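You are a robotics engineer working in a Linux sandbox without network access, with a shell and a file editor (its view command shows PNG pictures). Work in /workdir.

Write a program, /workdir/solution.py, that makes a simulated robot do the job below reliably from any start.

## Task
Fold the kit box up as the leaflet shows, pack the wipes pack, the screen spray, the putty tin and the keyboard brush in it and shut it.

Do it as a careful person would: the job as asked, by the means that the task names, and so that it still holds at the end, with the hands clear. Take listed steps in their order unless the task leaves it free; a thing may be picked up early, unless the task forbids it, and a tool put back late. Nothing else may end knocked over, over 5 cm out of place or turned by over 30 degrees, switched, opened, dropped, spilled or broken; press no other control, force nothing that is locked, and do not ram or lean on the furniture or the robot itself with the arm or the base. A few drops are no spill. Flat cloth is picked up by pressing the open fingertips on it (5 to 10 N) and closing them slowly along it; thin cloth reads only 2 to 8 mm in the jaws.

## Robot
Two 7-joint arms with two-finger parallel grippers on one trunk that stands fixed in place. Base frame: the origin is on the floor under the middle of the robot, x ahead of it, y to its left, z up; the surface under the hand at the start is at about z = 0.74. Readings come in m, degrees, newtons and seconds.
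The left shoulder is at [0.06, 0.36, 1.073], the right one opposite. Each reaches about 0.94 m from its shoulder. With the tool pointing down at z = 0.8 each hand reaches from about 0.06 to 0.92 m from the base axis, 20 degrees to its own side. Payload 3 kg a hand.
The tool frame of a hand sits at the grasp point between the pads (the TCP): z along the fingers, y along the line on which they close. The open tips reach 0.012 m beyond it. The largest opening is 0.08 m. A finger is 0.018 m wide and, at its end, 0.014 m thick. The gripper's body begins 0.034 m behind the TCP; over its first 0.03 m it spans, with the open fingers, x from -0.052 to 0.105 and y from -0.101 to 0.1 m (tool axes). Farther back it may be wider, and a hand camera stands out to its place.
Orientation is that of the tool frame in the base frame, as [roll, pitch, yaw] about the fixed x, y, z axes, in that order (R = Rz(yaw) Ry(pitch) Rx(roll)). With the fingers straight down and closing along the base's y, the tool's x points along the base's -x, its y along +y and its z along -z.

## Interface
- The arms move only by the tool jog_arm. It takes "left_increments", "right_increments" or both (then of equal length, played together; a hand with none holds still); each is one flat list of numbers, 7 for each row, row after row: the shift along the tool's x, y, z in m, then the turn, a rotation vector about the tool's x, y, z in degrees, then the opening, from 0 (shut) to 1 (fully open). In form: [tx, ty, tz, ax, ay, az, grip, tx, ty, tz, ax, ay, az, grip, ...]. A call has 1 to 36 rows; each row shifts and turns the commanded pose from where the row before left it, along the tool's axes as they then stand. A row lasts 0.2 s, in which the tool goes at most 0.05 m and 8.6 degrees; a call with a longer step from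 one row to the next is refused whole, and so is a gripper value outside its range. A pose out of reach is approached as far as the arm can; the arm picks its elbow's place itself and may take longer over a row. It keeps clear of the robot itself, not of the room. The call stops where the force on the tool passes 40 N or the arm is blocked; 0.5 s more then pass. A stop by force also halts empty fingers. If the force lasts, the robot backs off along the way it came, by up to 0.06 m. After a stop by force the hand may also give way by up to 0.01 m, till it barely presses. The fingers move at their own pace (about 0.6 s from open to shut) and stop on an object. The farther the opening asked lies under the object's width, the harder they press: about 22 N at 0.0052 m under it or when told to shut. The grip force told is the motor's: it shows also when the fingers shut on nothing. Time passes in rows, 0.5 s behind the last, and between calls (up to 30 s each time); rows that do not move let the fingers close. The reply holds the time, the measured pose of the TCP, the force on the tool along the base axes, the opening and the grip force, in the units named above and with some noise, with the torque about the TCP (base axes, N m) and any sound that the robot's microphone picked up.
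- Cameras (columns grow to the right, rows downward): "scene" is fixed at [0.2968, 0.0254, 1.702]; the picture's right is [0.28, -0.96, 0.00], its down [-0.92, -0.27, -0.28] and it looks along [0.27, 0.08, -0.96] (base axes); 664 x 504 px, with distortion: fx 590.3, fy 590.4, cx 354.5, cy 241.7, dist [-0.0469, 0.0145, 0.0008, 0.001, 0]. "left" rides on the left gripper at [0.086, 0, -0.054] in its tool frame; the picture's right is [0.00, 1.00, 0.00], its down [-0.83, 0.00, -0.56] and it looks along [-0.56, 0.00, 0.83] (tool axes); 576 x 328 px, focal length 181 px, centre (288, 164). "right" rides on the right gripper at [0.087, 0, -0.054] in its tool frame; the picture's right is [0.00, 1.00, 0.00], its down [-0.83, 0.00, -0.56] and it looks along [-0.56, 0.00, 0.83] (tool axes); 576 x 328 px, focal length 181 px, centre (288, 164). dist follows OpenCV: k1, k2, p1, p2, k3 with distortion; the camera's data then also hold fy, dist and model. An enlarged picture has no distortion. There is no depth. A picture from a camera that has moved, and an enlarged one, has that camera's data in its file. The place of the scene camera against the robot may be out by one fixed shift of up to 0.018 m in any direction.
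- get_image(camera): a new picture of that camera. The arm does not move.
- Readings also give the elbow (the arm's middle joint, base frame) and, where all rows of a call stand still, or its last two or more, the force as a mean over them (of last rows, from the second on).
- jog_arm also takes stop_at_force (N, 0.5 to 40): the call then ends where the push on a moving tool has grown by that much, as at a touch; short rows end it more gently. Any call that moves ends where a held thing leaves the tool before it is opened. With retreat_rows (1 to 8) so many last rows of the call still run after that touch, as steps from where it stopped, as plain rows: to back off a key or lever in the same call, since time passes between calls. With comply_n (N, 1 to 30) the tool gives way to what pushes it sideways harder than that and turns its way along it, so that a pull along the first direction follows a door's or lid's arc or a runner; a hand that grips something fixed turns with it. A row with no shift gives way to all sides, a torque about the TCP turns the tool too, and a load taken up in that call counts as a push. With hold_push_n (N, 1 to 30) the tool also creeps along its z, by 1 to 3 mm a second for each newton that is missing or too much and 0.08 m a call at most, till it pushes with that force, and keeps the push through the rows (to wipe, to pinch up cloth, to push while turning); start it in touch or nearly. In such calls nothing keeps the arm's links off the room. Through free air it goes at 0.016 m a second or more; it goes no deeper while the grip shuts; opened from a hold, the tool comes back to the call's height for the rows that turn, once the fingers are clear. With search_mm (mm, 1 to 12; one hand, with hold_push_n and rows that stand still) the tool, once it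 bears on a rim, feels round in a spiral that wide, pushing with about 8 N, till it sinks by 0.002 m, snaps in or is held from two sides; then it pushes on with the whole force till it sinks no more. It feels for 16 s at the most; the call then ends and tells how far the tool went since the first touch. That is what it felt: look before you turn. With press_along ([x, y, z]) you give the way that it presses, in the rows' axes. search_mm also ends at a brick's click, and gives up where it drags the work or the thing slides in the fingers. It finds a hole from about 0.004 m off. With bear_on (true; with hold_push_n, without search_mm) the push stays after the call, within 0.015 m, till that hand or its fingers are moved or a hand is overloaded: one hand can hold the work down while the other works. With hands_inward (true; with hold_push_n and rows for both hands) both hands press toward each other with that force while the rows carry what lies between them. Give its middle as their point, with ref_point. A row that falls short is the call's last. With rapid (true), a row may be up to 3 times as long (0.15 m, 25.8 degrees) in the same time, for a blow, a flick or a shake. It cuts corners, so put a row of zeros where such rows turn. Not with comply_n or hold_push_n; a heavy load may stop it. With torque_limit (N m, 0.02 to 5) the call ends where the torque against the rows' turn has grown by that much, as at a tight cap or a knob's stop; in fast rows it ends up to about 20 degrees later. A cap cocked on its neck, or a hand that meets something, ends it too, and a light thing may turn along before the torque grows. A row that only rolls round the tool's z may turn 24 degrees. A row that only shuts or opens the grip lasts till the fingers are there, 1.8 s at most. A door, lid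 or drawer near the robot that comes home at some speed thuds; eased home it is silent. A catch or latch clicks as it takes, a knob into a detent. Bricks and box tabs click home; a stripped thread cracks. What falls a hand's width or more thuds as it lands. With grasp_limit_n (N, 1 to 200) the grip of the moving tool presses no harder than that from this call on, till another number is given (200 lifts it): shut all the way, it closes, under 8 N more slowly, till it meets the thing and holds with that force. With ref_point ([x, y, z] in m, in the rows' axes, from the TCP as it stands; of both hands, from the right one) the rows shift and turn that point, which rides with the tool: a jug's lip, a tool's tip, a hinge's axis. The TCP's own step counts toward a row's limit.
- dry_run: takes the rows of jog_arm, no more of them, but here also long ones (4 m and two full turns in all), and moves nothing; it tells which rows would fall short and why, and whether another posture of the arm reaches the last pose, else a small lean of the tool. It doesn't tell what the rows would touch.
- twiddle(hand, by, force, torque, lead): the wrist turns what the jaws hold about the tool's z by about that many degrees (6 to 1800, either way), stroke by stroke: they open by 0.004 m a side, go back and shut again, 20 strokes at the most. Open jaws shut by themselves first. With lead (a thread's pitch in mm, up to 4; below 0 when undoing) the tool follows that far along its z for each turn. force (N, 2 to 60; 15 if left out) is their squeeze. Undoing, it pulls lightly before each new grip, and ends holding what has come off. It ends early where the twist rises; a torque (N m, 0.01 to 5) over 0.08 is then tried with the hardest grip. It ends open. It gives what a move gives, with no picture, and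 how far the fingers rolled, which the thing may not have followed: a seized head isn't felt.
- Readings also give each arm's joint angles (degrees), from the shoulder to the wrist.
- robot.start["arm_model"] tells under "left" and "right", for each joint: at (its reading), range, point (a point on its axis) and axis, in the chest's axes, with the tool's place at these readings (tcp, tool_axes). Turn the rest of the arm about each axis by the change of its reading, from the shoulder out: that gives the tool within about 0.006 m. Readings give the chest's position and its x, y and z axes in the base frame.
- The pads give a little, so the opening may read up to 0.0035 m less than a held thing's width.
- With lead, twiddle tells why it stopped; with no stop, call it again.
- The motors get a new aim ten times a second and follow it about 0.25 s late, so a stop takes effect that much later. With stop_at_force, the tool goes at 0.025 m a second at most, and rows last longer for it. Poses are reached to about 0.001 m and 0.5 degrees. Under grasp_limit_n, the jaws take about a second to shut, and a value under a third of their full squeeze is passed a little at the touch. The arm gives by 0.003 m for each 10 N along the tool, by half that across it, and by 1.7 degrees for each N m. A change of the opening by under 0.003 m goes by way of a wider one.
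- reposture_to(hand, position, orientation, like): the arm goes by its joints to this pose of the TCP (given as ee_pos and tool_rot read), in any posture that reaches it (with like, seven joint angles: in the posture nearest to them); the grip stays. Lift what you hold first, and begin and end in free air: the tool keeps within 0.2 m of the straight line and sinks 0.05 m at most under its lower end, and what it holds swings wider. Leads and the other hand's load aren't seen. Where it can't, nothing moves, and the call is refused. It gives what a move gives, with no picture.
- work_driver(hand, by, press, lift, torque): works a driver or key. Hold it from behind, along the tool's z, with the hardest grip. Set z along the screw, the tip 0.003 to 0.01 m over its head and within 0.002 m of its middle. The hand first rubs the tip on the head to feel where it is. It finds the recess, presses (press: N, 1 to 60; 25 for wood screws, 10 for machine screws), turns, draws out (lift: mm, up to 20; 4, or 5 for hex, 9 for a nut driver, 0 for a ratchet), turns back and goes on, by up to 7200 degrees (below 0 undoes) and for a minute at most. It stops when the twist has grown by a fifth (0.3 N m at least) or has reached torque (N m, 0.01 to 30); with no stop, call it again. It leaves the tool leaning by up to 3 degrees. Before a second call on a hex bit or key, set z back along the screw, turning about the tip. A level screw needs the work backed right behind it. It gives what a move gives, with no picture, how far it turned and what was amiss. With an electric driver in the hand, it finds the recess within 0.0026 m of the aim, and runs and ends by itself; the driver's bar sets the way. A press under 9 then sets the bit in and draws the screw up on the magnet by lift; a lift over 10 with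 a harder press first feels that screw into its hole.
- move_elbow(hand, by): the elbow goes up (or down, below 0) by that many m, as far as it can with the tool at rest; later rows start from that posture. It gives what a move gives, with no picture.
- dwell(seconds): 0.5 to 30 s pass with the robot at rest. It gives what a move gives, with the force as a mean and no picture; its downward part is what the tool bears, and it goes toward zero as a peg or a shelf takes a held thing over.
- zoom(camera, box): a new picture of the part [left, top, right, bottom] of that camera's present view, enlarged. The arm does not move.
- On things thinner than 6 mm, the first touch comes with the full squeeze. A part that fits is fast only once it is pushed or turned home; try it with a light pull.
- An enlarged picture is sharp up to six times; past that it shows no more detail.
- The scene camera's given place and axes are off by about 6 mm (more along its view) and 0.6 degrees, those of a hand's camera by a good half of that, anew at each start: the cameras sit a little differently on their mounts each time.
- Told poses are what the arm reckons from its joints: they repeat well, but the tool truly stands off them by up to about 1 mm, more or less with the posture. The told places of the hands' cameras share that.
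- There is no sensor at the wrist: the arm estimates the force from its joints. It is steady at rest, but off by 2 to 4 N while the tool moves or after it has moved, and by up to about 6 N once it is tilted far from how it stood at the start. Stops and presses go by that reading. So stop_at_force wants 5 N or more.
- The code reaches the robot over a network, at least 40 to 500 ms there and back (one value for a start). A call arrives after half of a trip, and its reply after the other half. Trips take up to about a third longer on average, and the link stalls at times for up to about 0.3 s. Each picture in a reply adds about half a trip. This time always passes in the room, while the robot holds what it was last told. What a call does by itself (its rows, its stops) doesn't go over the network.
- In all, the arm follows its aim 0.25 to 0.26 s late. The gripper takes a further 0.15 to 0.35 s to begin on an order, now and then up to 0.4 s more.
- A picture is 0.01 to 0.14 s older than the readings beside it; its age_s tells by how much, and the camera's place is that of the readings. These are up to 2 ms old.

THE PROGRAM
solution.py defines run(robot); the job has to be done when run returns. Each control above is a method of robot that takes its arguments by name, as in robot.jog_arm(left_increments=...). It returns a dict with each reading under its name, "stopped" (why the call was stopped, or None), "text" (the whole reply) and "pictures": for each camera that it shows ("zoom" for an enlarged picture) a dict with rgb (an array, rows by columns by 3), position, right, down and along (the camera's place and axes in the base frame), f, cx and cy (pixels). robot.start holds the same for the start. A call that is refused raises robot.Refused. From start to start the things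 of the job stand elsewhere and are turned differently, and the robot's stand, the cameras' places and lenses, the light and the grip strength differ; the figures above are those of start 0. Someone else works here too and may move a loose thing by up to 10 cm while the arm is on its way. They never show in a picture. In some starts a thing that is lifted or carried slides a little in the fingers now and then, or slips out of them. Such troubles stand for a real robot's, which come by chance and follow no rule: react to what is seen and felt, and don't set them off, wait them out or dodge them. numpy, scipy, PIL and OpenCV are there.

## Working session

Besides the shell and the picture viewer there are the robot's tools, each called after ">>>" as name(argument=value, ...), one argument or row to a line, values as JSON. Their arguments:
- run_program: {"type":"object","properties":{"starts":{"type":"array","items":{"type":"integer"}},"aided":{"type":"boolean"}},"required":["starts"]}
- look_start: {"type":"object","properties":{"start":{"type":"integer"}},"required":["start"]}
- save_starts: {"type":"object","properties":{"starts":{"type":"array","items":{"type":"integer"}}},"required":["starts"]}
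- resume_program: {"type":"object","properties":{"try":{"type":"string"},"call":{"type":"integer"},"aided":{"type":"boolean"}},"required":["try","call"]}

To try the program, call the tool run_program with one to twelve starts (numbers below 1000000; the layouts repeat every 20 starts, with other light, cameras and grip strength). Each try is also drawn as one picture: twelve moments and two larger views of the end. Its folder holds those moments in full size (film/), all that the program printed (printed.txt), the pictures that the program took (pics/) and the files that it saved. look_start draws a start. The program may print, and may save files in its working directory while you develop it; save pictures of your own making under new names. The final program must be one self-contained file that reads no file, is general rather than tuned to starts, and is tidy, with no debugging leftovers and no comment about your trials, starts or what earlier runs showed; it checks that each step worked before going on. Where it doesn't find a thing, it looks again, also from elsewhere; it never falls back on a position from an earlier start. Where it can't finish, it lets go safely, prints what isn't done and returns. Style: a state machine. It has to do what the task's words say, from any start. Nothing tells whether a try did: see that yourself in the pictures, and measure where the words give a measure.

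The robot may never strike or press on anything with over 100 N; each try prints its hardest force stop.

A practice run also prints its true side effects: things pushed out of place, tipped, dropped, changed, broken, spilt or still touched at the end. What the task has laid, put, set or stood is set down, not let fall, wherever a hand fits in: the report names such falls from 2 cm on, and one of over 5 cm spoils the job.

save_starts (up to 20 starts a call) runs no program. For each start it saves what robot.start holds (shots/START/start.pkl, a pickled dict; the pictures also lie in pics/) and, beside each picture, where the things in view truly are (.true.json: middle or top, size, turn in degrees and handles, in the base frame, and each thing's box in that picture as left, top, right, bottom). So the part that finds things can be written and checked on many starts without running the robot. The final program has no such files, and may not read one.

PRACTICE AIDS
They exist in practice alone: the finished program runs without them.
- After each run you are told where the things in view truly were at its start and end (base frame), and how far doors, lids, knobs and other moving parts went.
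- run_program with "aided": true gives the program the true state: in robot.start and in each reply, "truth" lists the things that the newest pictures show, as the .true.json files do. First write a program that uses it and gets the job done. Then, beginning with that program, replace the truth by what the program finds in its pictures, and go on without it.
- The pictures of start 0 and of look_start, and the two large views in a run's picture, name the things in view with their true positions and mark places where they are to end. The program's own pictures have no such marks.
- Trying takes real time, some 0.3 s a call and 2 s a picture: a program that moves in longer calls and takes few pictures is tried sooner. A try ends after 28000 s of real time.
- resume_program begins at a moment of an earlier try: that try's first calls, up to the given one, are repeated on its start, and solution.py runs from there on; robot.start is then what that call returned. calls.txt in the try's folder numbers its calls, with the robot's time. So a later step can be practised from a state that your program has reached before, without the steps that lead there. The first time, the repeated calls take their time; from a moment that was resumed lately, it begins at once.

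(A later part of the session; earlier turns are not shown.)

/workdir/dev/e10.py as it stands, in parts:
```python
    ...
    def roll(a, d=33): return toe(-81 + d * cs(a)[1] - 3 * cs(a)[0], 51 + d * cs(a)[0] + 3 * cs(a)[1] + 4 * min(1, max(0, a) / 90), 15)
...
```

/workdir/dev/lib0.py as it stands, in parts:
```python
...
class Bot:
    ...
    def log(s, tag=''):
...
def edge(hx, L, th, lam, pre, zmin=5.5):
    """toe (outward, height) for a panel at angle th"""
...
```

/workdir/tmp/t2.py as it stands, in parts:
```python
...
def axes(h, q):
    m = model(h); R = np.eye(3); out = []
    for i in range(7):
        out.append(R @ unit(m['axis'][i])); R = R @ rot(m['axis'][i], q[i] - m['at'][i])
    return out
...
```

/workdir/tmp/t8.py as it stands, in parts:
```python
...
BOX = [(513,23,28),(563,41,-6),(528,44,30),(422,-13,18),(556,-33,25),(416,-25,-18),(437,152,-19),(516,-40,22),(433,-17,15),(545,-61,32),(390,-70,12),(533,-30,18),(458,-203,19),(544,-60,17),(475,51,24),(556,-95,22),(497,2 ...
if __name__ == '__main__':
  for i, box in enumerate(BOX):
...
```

View /workdir/tmp/a.png

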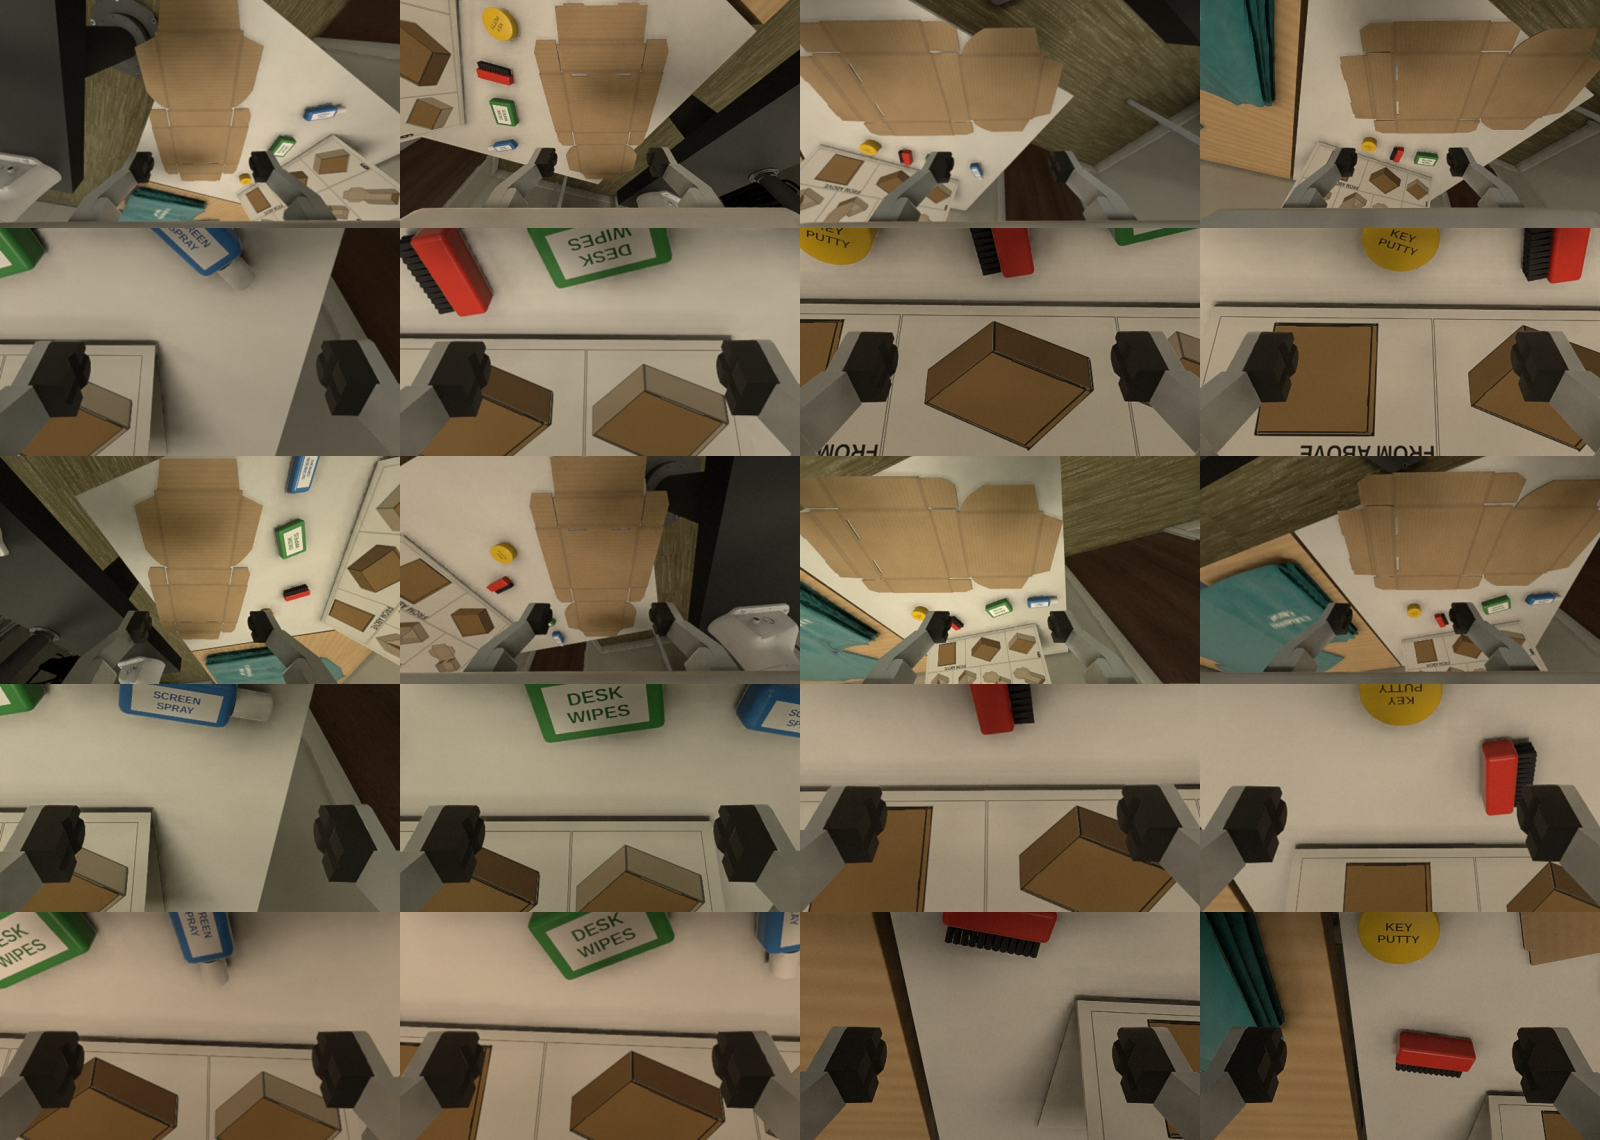

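```bash
cd /workdir; cat > tmp/t9.py <<'EOF'
import pickle, cv2, numpy as np, math, sys
D = pickle.load(open('runs/057_start5/survey.pkl', 'rb')); S = D['shots']; t = D['truth']['kit box']
a = math.radians(t['yaw']); Rb = np.array([[math.cos(a), -math.sin(a), 0], [math.sin(a), math.cos(a), 0], [0, 0, 1]])
def rect(c, xs, ys, z=3):
    Y, X = np.meshgrid(ys, xs)
    P = np.stack([X, Y, np.full_like(X, z)], -1) @ Rb.T / 1000 + [*t['centre'][:2], 0.74] - c['position']
    d = P @ c['along']; u = P @ c['right'] / d; v = P @ c['down'] / d
    return cv2.remap(np.ascontiguousarray(c['rgb'][..., ::-1]), (c['cx'] + c['f'] * u).astype('f4'), (c['cy'] + c['f'] * v).astype('f4'), cv2.INTER_CUBIC)
k = 3
def tile(i, y0, y1):
    o = rect(S[i]['pic'], np.arange(140, -140, -1 / k), np.arange(y0, y1, 1 / k))
    o = np.clip(o * 1.3, 0, 255).astype('u1')
    for x in range(-140, 141, 10): cv2.line(o, (0, (140 - x) * k), (6 if x % 50 else 20, (140 - x) * k), (255, 0, 0), 1)
    for y in range(y0, y1, 10):
        for x in range(-130, 131, 10): cv2.circle(o, ((y - y0) * k, (140 - x) * k), 1 if (x % 50 or y % 50) else 3, (255, 0, 0), -1 if (x % 50 == 0 and y % 50 == 0) else 1)
    return o
cv2.imwrite('tmp/a.png', np.hstack([tile(2, -200, 50), tile(1, 50, 340)]))
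print({k: v for k, v in S[1]['pic'].items() if k != 'rgb'})
EOF
python3 tmp/t9.py
```

```text
{'position': array([0.509 , 0.2583, 0.9943]), 'right': array([ 0.9534, -0.3015, -0.0044]), 'down': array([-0.2471, -0.7895,  0.5619]), 'along': array([-0.1729, -0.5346, -0.8272]), 'f': 181.2, 'cx': 288.0, 'cy': 164.0, 'age_s': 0.046}
```

View /workdir/tmp/a.png

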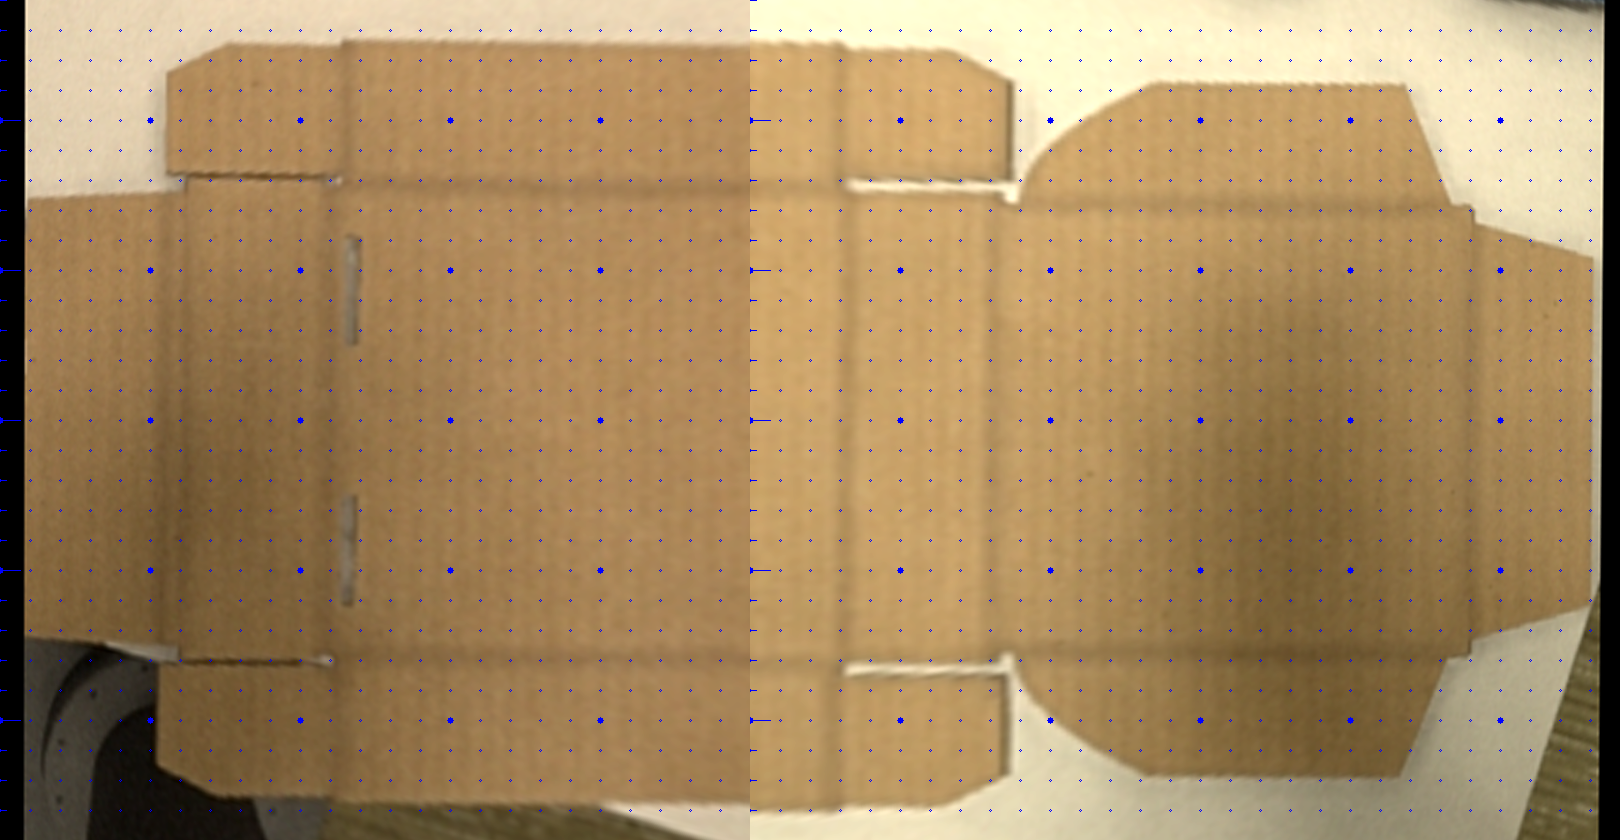

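```bash
mkdir -p /workdir/src; cd /workdir; cat > src/a_base.py <<'EOF'
"""Folds the kit box, packs the wipes, spray, putty and brush into it and shuts it.

Lengths are in mm and angles in degrees. In the box frame the origin lies on the table under the
middle of the base, y runs toward the lid, x away from the robot and z up.
"""
import math
from collections import namedtuple

import cv2
import numpy as np
from scipy.optimize import least_squares
from scipy.spatial.transform import Rotation

HANDS = ('left', 'right')
TABLE = 740.0
X, Y, Z = np.eye(3)


class Trouble(Exception):
    """A step did not turn out as it should."""


# ---------------------------------------------------------------------------------- geometry

def vec(*values):
    return np.array(values, float)


def unit(v):
    return np.asarray(v, float) / np.linalg.norm(v)


def cs(angle):
    return math.cos(math.radians(angle)), math.sin(math.radians(angle))


def wrap(angle, period=360.0):
    return (angle + period / 2) % period - period / 2


def rot(axis, angle):
    x, y, z = unit(axis)
    c, s = cs(angle)
    cross = np.array([[0, -z, y], [z, 0, -x], [-y, x, 0]])
    return np.eye(3) + s * cross + (1 - c) * cross @ cross


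def from_rotvec(v):
    return Rotation.from_rotvec(v, degrees=True).as_matrix()


def to_rotvec(R):
    return Rotation.from_matrix(R).as_rotvec(degrees=True)


def upright(heading):
    """Tool axes with the fingers straight down and the camera toward the heading."""
    return rot(Z, heading) @ np.diag([1.0, -1.0, -1.0])


# ------------------------------------------------------------------------------- the blank

CARD = 3.0
SIDE_X, SIDE_LEN, EAR_Y = 78.8, 49.5, 80.7
FRONT_Y, FRONT_LEN, ROLL_LEN = -84.0, 49.2, 102.0
BACK_Y, BACK_LEN, LID_LEN = 84.0, 49.0, 158.0
WING_X, WING_LEN = 74.5, 38.2
FLAP_Y, FLAP_LEN = 291.0, 40.0
SIDES = {1: 'far', -1: 'near'}

Panel = namedtuple('Panel', 'parent crease outward outline')


def blank_panels():
    """The panels of the flat blank, parents first."""
    def panel(parent, crease, outward, outline):
        return Panel(parent, vec(*crease, CARD / 2), vec(*outward, 0), np.array(outline, float))

    def both_halves(half):
        return half + [(-x, y) for x, y in reversed(half)]

    panels = {
        'base': panel(None, (0, 0), (0, 1), both_halves([(SIDE_X, FRONT_Y), (SIDE_X, BACK_Y)])),
        'front': panel('base', (0, FRONT_Y), (0, -1), both_halves([(80, FRONT_Y), (80, -133.2)])),
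        'rim': panel('front', (0, -133.2), (0, -1), both_halves([(80, -133.2), (80, -139.9)])),
        'inner': panel('rim', (0, -139.9), (0, -1), both_halves([(76.5, -139.9), (73, -186)])),
        'back': panel('base', (0, BACK_Y), (0, 1), both_halves([(78, BACK_Y), (78, 133)])),
        'lid': panel('back', (0, 133), (0, 1), both_halves([(WING_X, 133), (WING_X, FLAP_Y)])),
        'flap': panel('lid', (0, FLAP_Y), (0, 1), both_halves([(69.5, FLAP_Y), (58, 331)])),
    }
    for s, side in SIDES.items():
        def half(points):
            return [(s * x, y) for x, y in points]

        wall = f'{side} wall'
        panels[wall] = panel('base', (s * SIDE_X, 0), (s, 0), half(
            [(SIDE_X, -EAR_Y), (128.3, -EAR_Y), (128.3, EAR_Y), (SIDE_X, EAR_Y)]))
        panels[f'{side} front ear'] = panel(wall, (0, -EAR_Y), (0, -1), half(
            [(81.5, -EAR_Y), (127, -EAR_Y), (127, -119), (117, -139), (81.5, -139)]))
        panels[f'{side} back ear'] = panel(wall, (0, EAR_Y), (0, 1), half(
            [(81.5, EAR_Y), (126.5, EAR_Y), (126.5, 116), (116, 135.5), (81.5, 135.5)]))
        panels[f'{side} wing'] = panel('lid', (s * WING_X, 0), (s, 0), half(
            [(WING_X, 140), (90.5, 148), (99.5, 158), (107.5, 171), (112.7, 186), (112.7, 269), (WING_X, 284)]))
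        panels[f'{side} tab'] = panel('inner', (0, -186), (0, -1), half(
            [(26, -186), (60, -186), (58, -190), (28, -190)]))
    return panels


PANELS = blank_panels()


class Box:
    """Where the box is believed to be and how far each crease is folded."""

    def __init__(self, x, y, yaw, hand=1, folds=None):
        self.x, self.y, self.yaw, self.hand = x, y, yaw, hand
        self.folds = dict(folds or dict.fromkeys(PANELS, 0.0))
        self.origin = vec(x, y, TABLE)
        self.axes = rot(Z, yaw) @ np.diag([1.0, hand, 1.0])

    def value(self, name):
        return self.folds[name] if name in PANELS else getattr(self, name)

    def changed(self, values):
        place = [values.get(name, getattr(self, name)) for name in ('x', 'y', 'yaw')]
        return Box(*place, self.hand, {name: values.get(name, a) for name, a in self.folds.items()})

    def world(self, point):
        return self.origin + np.asarray(point, float) @ self.axes.T

    def local(self, point):
        return (np.asarray(point, float) - self.origin) @ self.axes

    def placements(self):
        """For each panel the turn and shift that take it from the flat blank into the room."""
        placed = {'base': (self.axes, self.origin)}
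        for name, panel in PANELS.items():
            if panel.parent:
                R, p = placed[panel.parent]
                fold = rot((panel.outward[1], -panel.outward[0], 0), self.folds[name])
                placed[name] = (R @ fold, p + R @ (panel.crease - fold @ panel.crease))
        return placed

    def solids(self, names=PANELS):
        """The corners of each panel in the room."""
        placed = self.placements()
        return [SLABS[name] @ placed[name][0].T + placed[name][1] for name in names]


def prism(outline, height):
    return np.array([(x, y, z) for z in (0, height) for x, y in outline], float)


def rim_samples(outline, spacing=5.0):
    """Points along an outline, each with the direction of its edge."""
    points, directions = [], []
    for a, b in zip(outline, np.roll(outline, -1, axis=0)):
        count = int(np.linalg.norm(b - a) / spacing)
        for i in range(count):
            points.append(vec(*(a + (b - a) * (i + 0.5) / count), 0))
            directions.append(vec(*unit(b - a), 0))
    return np.array(points), np.array(directions)


SLABS = {name: prism(panel.outline, CARD) for name, panel in PANELS.items()}
RIMS = {name: rim_samples(panel.outline) for name, panel in PANELS.items()}
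EOF
cat > src/b_vision.py <<'EOF'


# ------------------------------------------------------------------------------------ vision

def sample(image, uv):
    uv = uv.astype(np.float32)
    return cv2.remap(image, uv[..., 0], uv[..., 1], cv2.INTER_LINEAR)


class Camera:
    """What is known of one camera beyond its data sheet: its mounting error and its white."""

    def __init__(self, shift_sigma, turn_sigma):
        self.sigma = vec(*[shift_sigma] * 3, *[turn_sigma] * 3)
        self.mount = np.zeros(6)
        self.white = None


class View:
    """A picture with its camera's place."""

    def __init__(self, picture, camera, robot_parts=()):
        self.camera = camera
        self.told = (np.array(picture['position']) * 1000,
                     np.column_stack([picture[axis] for axis in ('right', 'down', 'along')]))
        self.focal = vec(picture['f'], picture.get('fy') or picture['f'])
        self.centre = vec(picture['cx'], picture['cy']) - 0.5
        self.dist = picture.get('dist')
        self.raw = cv2.GaussianBlur(picture['rgb'].astype(np.float32), (0, 0), 0.7)
        self.shape = self.raw.shape[:2]
        self.free = self.mask_robot(robot_parts)
        if camera.white is None:
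            camera.white = self.guess_white()
        self.balance()

    def guess_white(self):
        """The colour of the table: that of the bright pixels which are least tinged."""
        pixels = self.raw[::3, ::3].reshape(-1, 3) + 1
        pixels = pixels[pixels.min(1) > np.percentile(pixels.min(1), 85)]
        tinge = pixels[:, 0] / pixels[:, 2]
        white = np.median(pixels[tinge <= np.percentile(tinge, 60)], axis=0)
        return white / white[1]

    def balance(self):
        """Derives the measures of how much each pixel looks like card."""
        self.rgb = self.raw / self.camera.white.astype(np.float32)
        r, g, b = np.moveaxis(self.rgb + 4, 2, 0)
        self.brown = r - g
        red, yellow = np.log(r / g), np.log(g / b)
        card = np.minimum((red - 0.085) / 0.03, (yellow - 0.11) / 0.05)
        card = np.minimum(card, np.minimum((0.42 - red) / 0.05, (0.8 - yellow) / 0.1))
        self.card = np.clip(card, -1, 1) * self.free * np.clip((g - 15) / 15, 0, 1)

    def place(self, mount=None):
        mount = self.camera.mount if mount is None else mount
        p, R = self.told
        return p + R @ mount[:3], R @ from_rotvec(mount[3:])

    def project(self, points, place=None):
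        p, R = place or self.place()
        local = (points - p) @ R
        xy = local[..., :2] / np.maximum(local[..., 2:], 10)
        if self.dist is not None:
            k1, k2, p1, p2, k3 = self.dist
            xy = np.clip(xy, -1.5, 1.5)
            x, y = xy[..., 0], xy[..., 1]
            r2 = x * x + y * y
            radial = 1 + r2 * (k1 + r2 * (k2 + r2 * k3))
            xy = np.stack([x * radial + 2 * p1 * x * y + p2 * (r2 + 2 * x * x),
                           y * radial + p1 * (r2 + 2 * y * y) + 2 * p2 * x * y], -1)
        return xy * self.focal + self.centre

    def silhouette(self, solids):
        """Mask of the pixels that these convex solids cover."""
        mask, place = np.zeros(self.shape, np.uint8), self.place()
        for corners in solids:
            if ((corners - place[0]) @ place[1][:, 2]).max() > 15:
                uv = np.clip(self.project(corners, place), -4000, 4000)
                cv2.fillConvexPoly(mask, cv2.convexHull((uv * 8).astype(np.int32)), 1, shift=3)
        return mask

    def mask_robot(self, parts):
        """1 where the robot does not hide the room."""
        p, R = self.place()
        cube = np.array([(x, y, z) for x in (-1, 1) for y in (-1, 1) for z in (-0.4, 0.4)]) @ R.T
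        solids = []
        for a, b, radius in parts:
            centres = np.linspace(a, b, 6)
            centres = centres[(centres - p) @ R[:, 2] > radius + 10]
            if len(centres):
                solids.append((centres[[0, -1], None] + cube * radius).reshape(-1, 3))
        return 1 - self.silhouette(solids).astype(np.float32)

    def overlap(self, box):
        """How well the box's outline covers the card in the picture."""
        return float((self.card * self.silhouette(box.solids())).sum())

    def edge_matches(self, box, reach):
        """Pairs points on the box's outline with the card's edge, within reach mm of them."""
        place, placed, outline = self.place(), box.placements(), self.silhouette(box.solids())
        steps, matches = np.linspace(-1, 1, 25), {}
        for name, (points, directions) in RIMS.items():
            R, p = placed[name]
            room = points @ R.T + p
            bottom, top = self.project(room, place), self.project(room + CARD * R[:, 2], place)
            normal = (self.project(room + directions @ R.T, place) - bottom)[:, ::-1] * (1, -1)
            normal /= np.linalg.norm(normal, axis=1, keepdims=True) + 1e-9
            middle = self.project(SLABS[name].mean(0) @ R.T + p, place)
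            normal *= np.sign((((bottom + top) / 2 - middle) * normal).sum(1))[:, None]
            upper = ((top - bottom) * normal).sum(1) > 0
            uv = np.where(upper[:, None], top, bottom)
            depth = (room - place[0]) @ place[1][:, 2]
            scale = self.focal[0] / np.maximum(depth, 30)
            span = np.maximum(reach * scale, 3.0)
            line = uv[:, None] + normal[:, None] * (span[:, None] * steps)[..., None]
            covered = sample(outline, line)
            usable = ((depth > 30) & (covered[:, -4:].max(1) == 0) & (covered[:, :4].min(1) == 1)
                      & (sample(self.free, line).min(1) > 0.99))
            brown, card = sample(self.brown, line), sample(self.card, line)
            drop = brown[:, :-4] - brown[:, 4:]
            peak = drop.argmax(1)
            weight = np.maximum(drop - 0.5 * drop.max(1, keepdims=True), 0)
            weight *= abs(np.arange(drop.shape[1]) - peak[:, None]) <= 6
            offset = (weight * steps[2:-2]).sum(1) / (weight.sum(1) + 1e-9) * span
            found = usable & (card[:, :3].mean(1) > 0.3) & (card[:, -3:].mean(1) < 0.1)
            if usable.any():
                matches[name] = Match((points + np.outer(upper, CARD * Z))[found], normal[found],
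                                      ((uv * normal).sum(1) + offset)[found], scale[found], usable.sum())
        return matches

    def from_above(self, image, xs, ys, height=0.0):
        """An image of this view laid flat on a level plane; rows run along x, columns along y."""
        grid = np.stack([*np.meshgrid(xs, ys, indexing='ij'), np.full((len(xs), len(ys)), TABLE + height)], -1)
        p, R = self.place()
        ahead = (grid - p) @ R[:, 2] > 20
        return sample(image, np.where(ahead[..., None], self.project(grid), -10))


Match = namedtuple('Match', 'points normals targets scales sought')
Fit = namedtuple('Fit', 'box share count')


def fit_box(views, box, spreads, reaches=(8, 4, 2.5), cameras=()):
    """Fits the values named in spreads (each with its prior spread), and these cameras' mounts."""
    names = list(spreads)
    prior = vec(*[box.value(n) for n in names], *[0] * (6 * len(cameras)))
    sigma = np.concatenate([list(spreads.values())] + [camera.sigma for camera in cameras])
    state = np.concatenate([prior[:len(names)]] + [camera.mount for camera in cameras])

    def misses(values):
        placed = box.changed(dict(zip(names, values))).placements()
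        mounts = dict(zip(cameras, values[len(names):].reshape(-1, 6)))
        result = []
        for view, matches in zip(views, found):
            room = np.concatenate([m.points @ placed[n][0].T + placed[n][1] for n, m in matches.items()])
            normals, targets, scales = (np.concatenate([m[i] for m in matches.values()]) for i in (1, 2, 3))
            uv = view.project(room, view.place(mounts.get(view.camera)))
            result.append(((uv * normals).sum(1) - targets) / np.minimum(scales, 1.5))
        return np.concatenate(result)

    for reach in reaches:
        found = [view.edge_matches(box, reach) for view in views]
        views, found = [v for v, m in zip(views, found) if m], [m for m in found if m]
        if not views or len(misses(state)) < 20:
            return Fit(box, 0.0, 0)

        def residuals(values):
            miss = misses(values)
            return np.r_[miss / (1 + (miss / (reach / 4)) ** 2) ** 0.35, (values - prior) / sigma]

        state = least_squares(residuals, state, x_scale=sigma, max_nfev=12).x
        box = box.changed(dict(zip(names, state)))
        for camera, mount in zip(cameras, state[len(names):].reshape(-1, 6)):
            camera.mount = mount
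    count = int((abs(misses(state)) < 1.5).sum())
    return Fit(box, count / sum(m.sought for matches in found for m in matches.values()), count)


def scan_fold(views, box, name, angles):
    """The angle of one crease that best explains the views; among equals, the expected one."""
    angles = np.array(angles, float)
    scores = np.array([sum(view.overlap(box.changed({name: a})) for view in views) for a in angles])
    return float(angles[np.argmax(scores - 0.5 * abs(angles - box.folds[name]))])


def search_box(view, folds, hand=None, cell=4.0):
    """Finds the box anywhere on the table by matching its footprint with the card in view."""
    xs, ys = np.arange(50, 1150, cell), np.arange(-700, 700, cell)
    card = view.from_above(view.card, xs, ys)
    size, best = int(380 / cell), (-np.inf,)
    for yaw in range(-90, 90, 4):
        for sign in (hand,) if hand else (1, -1):
            inside = np.zeros((2 * size + 1,) * 2, np.uint8)
            for corners in Box(0, 0, yaw, sign, folds).solids():
                cv2.fillConvexPoly(inside, cv2.convexHull(np.int32(np.round(corners[:, 1::-1] / cell) + size)), 1)
            border = cv2.dilate(inside, np.ones((11, 11), np.uint8)) - inside
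            score = cv2.filter2D(card, -1, inside - np.float32(2.5) * border, borderType=cv2.BORDER_CONSTANT)
            i, j = np.unravel_index(score.argmax(), score.shape)
            best = max(best, (score[i, j], xs[i], ys[j], yaw, sign))
    return Box(*best[1:], folds)
EOF
cat > tmp/v1.py <<'EOF'
import pickle, sys, time
exec(open('/workdir/src/a_base.py').read() + open('/workdir/src/b_vision.py').read())
np.set_printoptions(precision=2, suppress=True, linewidth=200)
def draw(view, box, reach=3, k=2):
    im = cv2.resize(np.clip(view.rgb[..., ::-1] * (0.6 + 0.4 * view.free[..., None]), 0, 255).astype('u1'), None, fx=k, fy=k, interpolation=cv2.INTER_CUBIC)
    for c in box.solids():
        uv = (view.project(c) + 0.5) * k - 0.5
        cv2.polylines(im, [cv2.convexHull(np.int32(np.clip(uv, -4000, 4000) * 8))], True, (255, 255, 0), 1, cv2.LINE_AA, 3)
    return im
if __name__ == '__main__':
  res = {}
  for s in (0, 5, 3):
    D = pickle.load(open(f'runs/057_start{s}/survey.pkl', 'rb')); S = D['shots']; t = D['truth']['kit box']
    cams = dict(scene=Camera(12, 0.6), left=Camera(2.5, 0.3), right=Camera(2.5, 0.3))
    V = [View(x['pic'], cams[x['tag']]) for x in S[:5]]
    t0 = time.time(); box = search_box(V[0], None); print(s, t['centre'], t['yaw'], 'coarse', box.x, box.y, box.yaw, box.hand, time.time() - t0)
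    P = dict(x=30, y=30, yaw=5)
    f = fit_box(V[:1], box, P); print('  scene', f.box.x, f.box.y, f.box.yaw, f[1:])
    f = fit_box(V[1:], f.box, P, (25, 12)); print('  hands', f.box.x, f.box.y, f.box.yaw, f[1:])
    f = fit_box(V[1:], f.box, P, (12, 6, 3, 2.5), [cams['left'], cams['right']]); print('  calib', f.box.x, f.box.y, f.box.yaw, f[1:], cams['left'].mount, cams['right'].mount, time.time() - t0)
    print([c.white for c in cams.values()])
    box = f.box; placed = box.placements()
    for v in V[1:]:
        for n, m in v.edge_matches(box, 3).items():
            if not len(m.points): continue
            r = (m.targets - (v.project(m.points @ placed[n][0].T + placed[n][1]) * m.normals).sum(1)) / m.scales
            for p, e in zip(m.points, r):
                o = PANELS[n].outline; k = min(range(len(o)), key=lambda i: abs(np.linalg.norm(p[:2] - o[i]) + np.linalg.norm(p[:2] - o[(i + 1) % len(o)]) - np.linalg.norm(o[i] - o[(i + 1) % len(o)])))
                res.setdefault((n.replace('far ', '').replace('near ', ''), k), []).append((np.linalg.norm(p[:2] - o[k]) / np.linalg.norm(o[k] - o[(k + 1) % len(o)]), e))
  for k, v in sorted(res.items()):
    v = np.array(v); a = np.polyfit(v[:, 0], v[:, 1], 1) if np.ptp(v[:, 0]) > 0.2 else [0, np.median(v[:, 1])]
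    print(k, len(v), f'{a[1]:.2f} {a[0] + a[1]:.2f} sd {v[:, 1].std():.2f}', end=' | ')
  cv2.imwrite('tmp/a.png', np.vstack([draw(V[2], box, k=2), np.hstack([np.uint8(127 + 127 * v.card)[..., None].repeat(3, 2) for v in (V[1], V[4])])]))
EOF
python3 tmp/v1.py
```

```text
0 [0.513, 0.023, 0.741] 28.0 coarse 518.0 16.0 30 1 0.7930819988250732
  scene 515.4477892814334 13.660103681457452 28.33471074841024 (np.float64(0.6133333333333333), 184)
  hands 512.8018405399717 23.477356849261266 28.64370677011899 (np.float64(0.38160291438979965), 419)
  calib 513.6170647494126 21.717166898216234 28.781252083135065 (np.float64(0.7762237762237763), 888) [-4.1  -1.78 -2.58 -0.35  0.42 -0.17] [-1.24  2.26 -8.41 -0.12  0.03 -0.39] 1.9655539989471436
[array([1.11, 1.  , 0.85], dtype=float32), array([1.07, 1.  , 0.87], dtype=float32), array([1.09, 1.  , 0.85], dtype=float32)]
5 [0.416, -0.025, 0.741] -18.0 coarse 406.0 -16.0 -18 1 0.7421927452087402
  scene 408.5694723605194 -12.32137773626746 -17.344682212839885 (np.float64(0.43666666666666665), 131)
  hands 414.3007620279896 -26.852277724257167 -17.619340242302265 (np.float64(0.3095890410958904), 339)
  calib 415.00753821846973 -23.523798454949056 -17.94944059917988 (np.float64(0.7737030411449016), 865) [ 1.68 -2.92  0.59  0.06 -0.24  0.3 ] [ 1.8   2.98  0.25 -0.36 -0.42  0.47] 1.9203081130981445
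[array([1.07, 1.  , 0.85], dtype=float32), array([1.06, 1.  , 0.84], dtype=float32), array([1.09, 1.  , 0.85], dtype=float32)]
3 [0.422, -0.013, 0.741] 18.0 coarse 426.0 -20.0 18 1 0.7466001510620117
  scene 427.78518157135943 -18.31761262378673 18.7824126986369 (np.float64(0.5481727574750831), 165)
  hands 425.39101254795736 -13.696740246473396 18.14347625494927 (np.float64(0.5243243243243243), 582)
  calib 424.499040697978 -13.360289793397 18.587737874860686 (np.float64(0.7704918032786885), 893) [ 1.69 -2.02  0.78  0.15 -0.21 -0.19] [-0.06  0.24 -1.    0.06  0.19 -0.55] 1.8637721538543701
[array([1.12, 1.  , 0.84], dtype=float32), array([1.13, 1.  , 0.83], dtype=float32), array([1.1 , 1.  , 0.85], dtype=float32)]
('back', 1) 6 0.59 0.84 sd 0.66 | ('back ear', 1) 168 -0.43 -0.75 sd 0.49 | ('back ear', 2) 91 0.03 0.67 sd 0.66 | ('back ear', 3) 131 1.29 1.07 sd 0.76 | ('back ear', 4) 5 -1.41 -1.41 sd 0.46 | ('flap', 0) 84 -0.27 -0.37 sd 0.34 | ('flap', 1) 200 0.35 0.28 sd 0.65 | ('flap', 2) 75 -0.19 0.42 sd 0.70 | ('front', 1) 4 0.37 0.67 sd 0.71 | ('front ear', 1) 162 -0.75 -0.88 sd 0.64 | ('front ear', 2) 78 -0.30 -0.00 sd 0.59 | ('front ear', 3) 145 1.07 1.06 sd 0.64 | ('inner', 0) 108 -0.39 0.19 sd 0.56 | ('inner', 1) 225 0.95 1.00 sd 0.75 | ('inner', 2) 88 0.68 -0.53 sd 0.64 | ('lid', 0) 31 0.32 0.53 sd 0.69 | ('lid', 1) 26 0.63 0.52 sd 0.97 | ('lid', 2) 19 -0.55 0.97 sd 1.63 | ('rim', 0) 1 -3.08 -3.08 sd 0.00 | ('rim', 1) 9 -2.66 -3.09 sd 0.75 | ('tab', 2) 101 -0.07 -0.24 sd 0.33 | ('wall', 0) 2 1.14 1.14 sd 0.52 | ('wall', 1) 754 -0.33 -0.54 sd 0.54 | ('wall', 2) 4 0.44 0.88 sd 0.61 | ('wing', 0) 42 0.59 0.72 sd 0.73 | ('wing', 1) 48 0.15 0.33 sd 0.68 | ('wing', 2) 71 0.16 0.61 sd 0.67 | ('wing', 3) 66 0.47 2.15 sd 0.71 | ('wing', 4) 279 2.08 1.85 sd 0.54 | ('wing',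 5) 166 0.58 0.31 sd 0.78 | 
```

View /workdir/tmp/a.png

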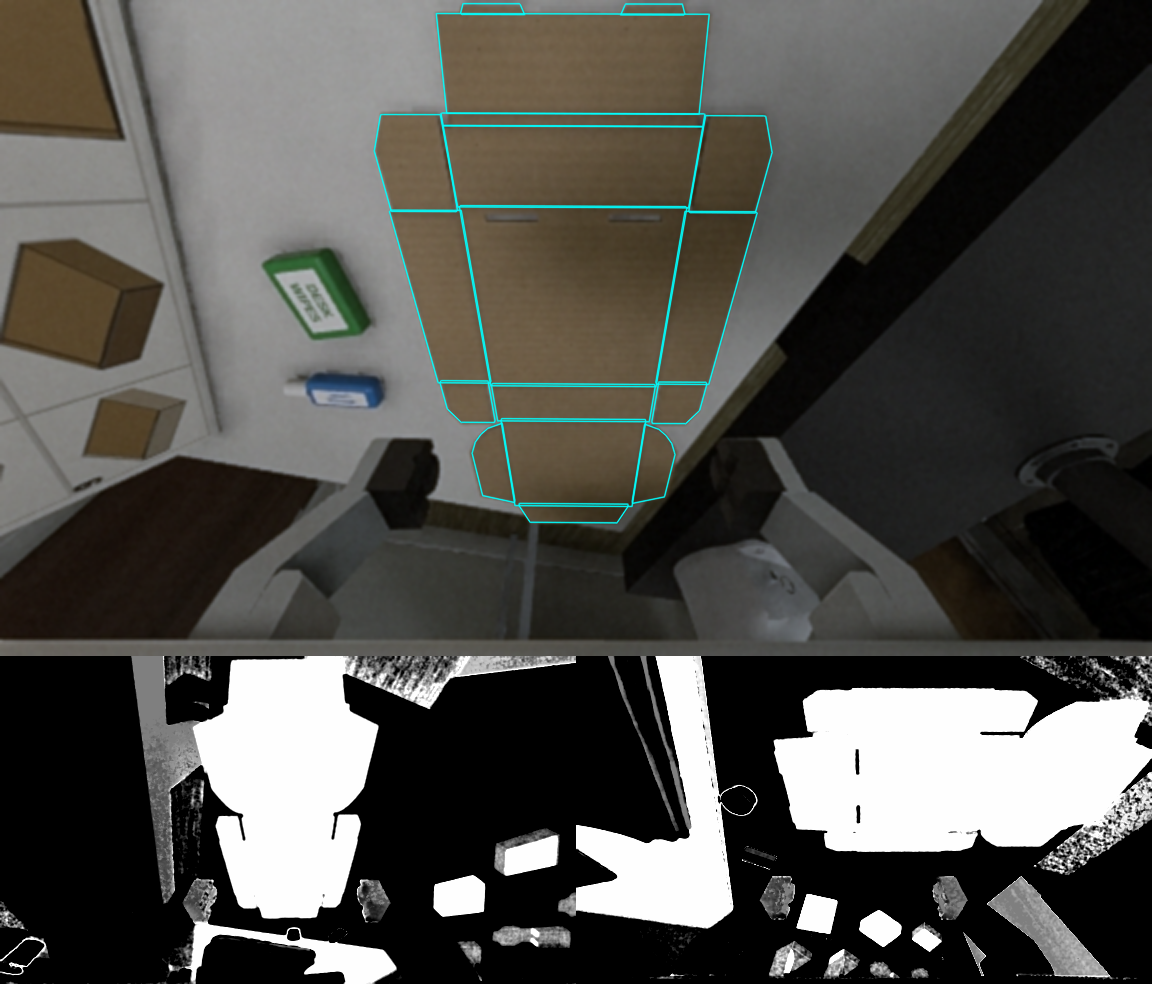

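```bash
cd /workdir; cat > tmp/v2.py <<'EOF'
import json, glob, pickle, numpy as np, math
from scipy.optimize import least_squares
np.set_printoptions(precision=2, suppress=True, linewidth=200)
obs = []; P0 = []
for s in range(20):
    T = {}
    for f in glob.glob(f'shots/{s}/pics/*.true.json'):
        for t in json.load(open(f))['things']: T[t['name']] = t
    for f in glob.glob(f'runs/057_start{s}/survey.pkl'): T.update(pickle.load(open(f, 'rb'))['truth'])
    P0.append([*np.array(T['kit box']['centre'][:2]) * 1000, T['kit box']['yaw']])
    for n, t in T.items():
        if n.startswith('kit box'):
            sg = -1 if ' left' in n else 1 if ' right' in n else 0
            for k in ('centre', 'pivot', 'handles', 'top'):
                if k in t: obs.append((s, (n.replace(' left', '').replace(' right', '')[8:], k), sg, np.ravel(t[k])[:2] * 1000))
keys = sorted({o[1] for o in obs}); P0 = np.array(P0)
def res(v):
    P = v[:60].reshape(20, 3); Q = v[60:].reshape(-1, 2); out = []
    for s, k, sg, p in obs:
        q = Q[keys.index(k)] * [sg, 1] * (k != ('', 'centre')); a = math.radians(P[s, 2]); c, n = math.cos(a), math.sin(a)
        out += [P[s, 0] + c * q[0] - n * q[1] - p[0], P[s, 1] + n * q[0] + c * q[1] - p[1]]
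    return np.r_[out, Q.ravel() * 1e-6]
r = least_squares(res, np.r_[P0.ravel(), np.ones(2 * len(keys)) * 50]); v = r.x
print('rms', r.fun.std()); print({k: tuple(np.round(q, 1).tolist()) for k, q in zip(keys, v[60:].reshape(-1, 2))})
pickle.dump(dict(poses=v[:60].reshape(20, 3), marks=dict(zip(keys, v[60:].reshape(-1, 2)))), open('tmp/truth.pkl', 'wb')); print(v[:60].reshape(20, 3)[[0, 5, 3]])
EOF
python3 tmp/v2.py
```

```text
rms 0.5889147820578122
{('', 'centre'): (-0.0, -0.0), ('back ear', 'centre'): (103.6, 108.1), ('back ear', 'handles'): (98.1, 129.0), ('back ear', 'pivot'): (104.4, 80.6), ('back wall', 'centre'): (-0.0, 108.6), ('back wall', 'pivot'): (0.0, 84.0), ('front ear', 'centre'): (103.6, -110.0), ('front ear', 'handles'): (96.3, -132.7), ('front ear', 'pivot'): (104.2, -80.7), ('front wall', 'centre'): (-0.0, -108.8), ('front wall', 'pivot'): (0.0, -84.1), ('inner wall', 'centre'): (-0.0, -164.2), ('inner wall', 'handles'): (-0.0, -180.3), ('inner wall', 'pivot'): (-0.0, -139.9), ('inside', 'top'): (0.0, 1.7), ('lid', 'centre'): (0.0, 212.2), ('lid', 'pivot'): (-0.0, 133.1), ('lid flap', 'centre'): (0.0, 311.0), ('lid flap', 'handles'): (-0.0, 324.2), ('lid flap', 'pivot'): (0.0, 291.1), ('lid wing', 'centre'): (93.5, 215.5), ('lid wing', 'handles'): (107.5, 226.6), ('lid wing', 'pivot'): (74.5, 212.3), ('side', 'centre'): (103.7, -0.0), ('side', 'pivot'): (79.0, -0.0), ('wall top', 'centre'): (-0.0, -136.8), ('wall top', 'pivot'): (0.0, -133.1)}
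[[512.9   22.85  28.4 ]
 [416.5  -24.98 -17.46]
 [422.25 -12.79  18.22]]
```

```bash
cd /workdir; cat >> tmp/v2.py <<'EOF'
e = r.fun[:2 * len(obs)].reshape(-1, 2)
print({k: round(float(np.sqrt((e[[i for i, o in enumerate(obs) if o[1] == k]] ** 2).mean())), 2) for k in keys})
print([round(float(np.sqrt((e[[i for i, o in enumerate(obs) if o[0] == s]] ** 2).mean())), 2) for s in range(20)])
for i in np.argsort(-abs(e).max(1))[:6]: print(obs[i], e[i])
EOF
python3 tmp/v2.py | tail -8
```

```text
{('', 'centre'): 0.35, ('back ear', 'centre'): 0.28, ('back ear', 'handles'): 1.5, ('back ear', 'pivot'): 0.28, ('back wall', 'centre'): 0.3, ('back wall', 'pivot'): 0.23, ('front ear', 'centre'): 0.37, ('front ear', 'handles'): 1.76, ('front ear', 'pivot'): 0.38, ('front wall', 'centre'): 0.38, ('front wall', 'pivot'): 0.36, ('inner wall', 'centre'): 0.33, ('inner wall', 'handles'): 0.4, ('inner wall', 'pivot'): 0.36, ('inside', 'top'): 0.36, ('lid', 'centre'): 0.26, ('lid', 'pivot'): 0.36, ('lid flap', 'centre'): 0.23, ('lid flap', 'handles'): 0.29, ('lid flap', 'pivot'): 0.27, ('lid wing', 'centre'): 0.29, ('lid wing', 'handles'): 0.26, ('lid wing', 'pivot'): 0.32, ('side', 'centre'): 0.34, ('side', 'pivot'): 0.3, ('wall top', 'centre'): 0.35, ('wall top', 'pivot'): 0.4}
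[0.52, 0.55, 0.58, 0.53, 0.55, 0.53, 0.74, 0.54, 0.43, 0.52, 0.75, 0.66, 0.78, 0.53, 0.66, 0.5, 0.57, 0.84, 0.62, 0.6]
(17, ('back ear', 'handles'), -1, array([396., -43.])) [-4.21 -1.1 ]
(6, ('back ear', 'handles'), -1, array([390., 304.])) [-3.87  1.51]
(12, ('back ear', 'handles'), -1, array([504.,  51.])) [ 3.71 -1.68]
(10, ('front ear', 'handles'), 1, array([ 515., -179.])) [-3.08 -0.16]
(11, ('front ear', 'handles'), 1, array([ 668., -127.])) [-2.8  -0.57]
(3, ('front ear', 'handles'), 1, array([ 558., -108.])) [-2.74 -0.76]
```

```bash
cd /workdir; python3 - <<'EOF'
s = open('src/a_base.py').read()
s = s.replace("WING_X, WING_LEN = 74.5, 38.2", "WING_X, WING_LEN = 74.5, 40.0")
s = s.replace("[(WING_X, 140), (90.5, 148), (99.5, 158), (107.5, 171), (112.7, 186), (112.7, 269), (WING_X, 284)]", "[(WING_X, 139.3), (90.5, 147.5), (100, 158), (108, 171), (114.7, 186), (114.7, 269.5), (WING_X, 284.5)]")
s = s.replace("(127, -EAR_Y), (127, -119), (117, -139), (81.5, -139)]", "(126.4, -EAR_Y), (126.4, -120), (116.5, -140), (81.5, -140)]")
s = s.replace("(126.5, EAR_Y), (126.5, 116), (116, 135.5), (81.5, 135.5)]", "(126.2, EAR_Y), (126.2, 116.5), (116, 136.5), (81.5, 136.5)]")
s = s.replace("(73, -186)", "(73, -187)").replace("(0, -186)", "(0, -187)").replace("(26, -186), (60, -186)", "(26, -187), (60, -187)")
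s = s.replace("[(80, -133.2), (80, -139.9)]", "[(77, -133.2), (77, -139.9)]")
open('src/a_base.py', 'w').write(s)
s = open('tmp/v1.py').read()
s = s.replace("print('  calib', f.box.x, f.box.y, f.box.yaw,", "print('  calib', vec(f.box.x, f.box.y, f.box.yaw) - pickle.load(open('tmp/truth.pkl', 'rb'))['poses'][s],")
s = s.replace("print('  scene', f.box.x, f.box.y, f.box.yaw, f[1:])", "").replace("print('  hands', f.box.x, f.box.y, f.box.yaw, f[1:])", "")
open('tmp/v1.py', 'w').write(s)
s = open('src/b_vision.py').read()
s = s.replace("vec(*[shift_sigma] * 3, *[turn_sigma] * 3)", "vec(shift_sigma, shift_sigma, 2 * shift_sigma, *[turn_sigma] * 3)")
open('src/b_vision.py', 'w').write(s)
EOF
python3 tmp/v1.py | grep -v array
```

```text
0 [0.513, 0.023, 0.741] 28.0 coarse 518.0 16.0 30 1 0.8502185344696045
  calib [ 0.63 -0.67  0.19] (np.float64(0.9063867016622922), 1036) [-1.72 -0.98 -1.59 -0.33  0.16 -0.01] [-1.23  1.78 -8.31 -0.19 -0.03 -0.17] 1.9139246940612793
5 [0.416, -0.025, 0.741] -18.0 coarse 406.0 -16.0 -18 1 0.8139915466308594
  calib [-1.38  1.09 -0.37] (np.float64(0.9291479820627803), 1036) [ 1.28 -3.1  -0.08  0.06 -0.18  0.22] [ 0.91  3.23  0.84 -0.37 -0.32  0.44] 1.9337797164916992
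3 [0.422, -0.013, 0.741] 18.0 coarse 426.0 -20.0 18 1 0.7694089412689209
  calib [ 1.79 -0.35  0.41] (np.float64(0.8788659793814433), 1023) [ 0.82 -2.26 -0.51  0.17 -0.05 -0.2 ] [-0.13 -0.55 -1.16 -0.02  0.25 -0.56] 1.9047901630401611
('back', 1) 3 0.99 0.99 sd 0.15 | ('back ear', 1) 168 -0.13 -0.37 sd 0.34 | ('back ear', 2) 95 0.13 0.32 sd 0.49 | ('back ear', 3) 121 0.26 0.37 sd 0.44 | ('back ear', 4) 4 -1.54 -1.54 sd 0.36 | ('flap', 0) 85 -0.00 -0.09 sd 0.30 | ('flap', 1) 204 0.55 0.74 sd 0.78 | ('flap', 2) 77 0.07 0.32 sd 0.62 | ('front', 1) 8 0.53 0.88 sd 0.71 | ('front ear', 1) 159 -0.14 -0.33 sd 0.42 | ('front ear', 2) 81 0.07 0.08 sd 0.43 | ('front ear', 3) 145 0.59 0.51 sd 0.51 | ('front ear', 4) 4 -1.40 -1.40 sd 0.36 | ('inner', 0) 108 -0.34 0.18 sd 0.36 | ('inner', 1) 244 0.64 0.60 sd 0.91 | ('inner', 2) 92 0.51 -0.55 sd 0.56 | ('lid', 0) 26 0.37 0.70 sd 0.76 | ('lid', 1) 28 0.99 0.72 sd 1.06 | ('lid', 2) 20 -0.13 1.05 sd 1.59 | ('rim', 1) 3 2.43 2.43 sd 0.95 | ('rim', 2) 2 -1.05 -1.05 sd 0.03 | ('tab', 2) 108 0.13 -0.02 sd 0.26 | ('wall', 0) 3 0.88 0.88 sd 0.36 | ('wall', 1) 754 -0.27 -0.49 sd 0.40 | ('wall', 2) 6 0.03 0.10 sd 0.40 | ('wing', 0) 32 -0.11 0.55 sd 0.57 | ('wing', 1) 48 -0.04 0.14 sd 0.42 | ('wing', 2) 71 -0.09 0.39 sd 0.46 | ('wing', 3) 67 0.19 0.61 sd 0.43 | ('wing', 4) 325 0.57 0.43 sd 0.51 | ('wing', 5) 169 -0.19 0.20 sd 0.67 | 
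```

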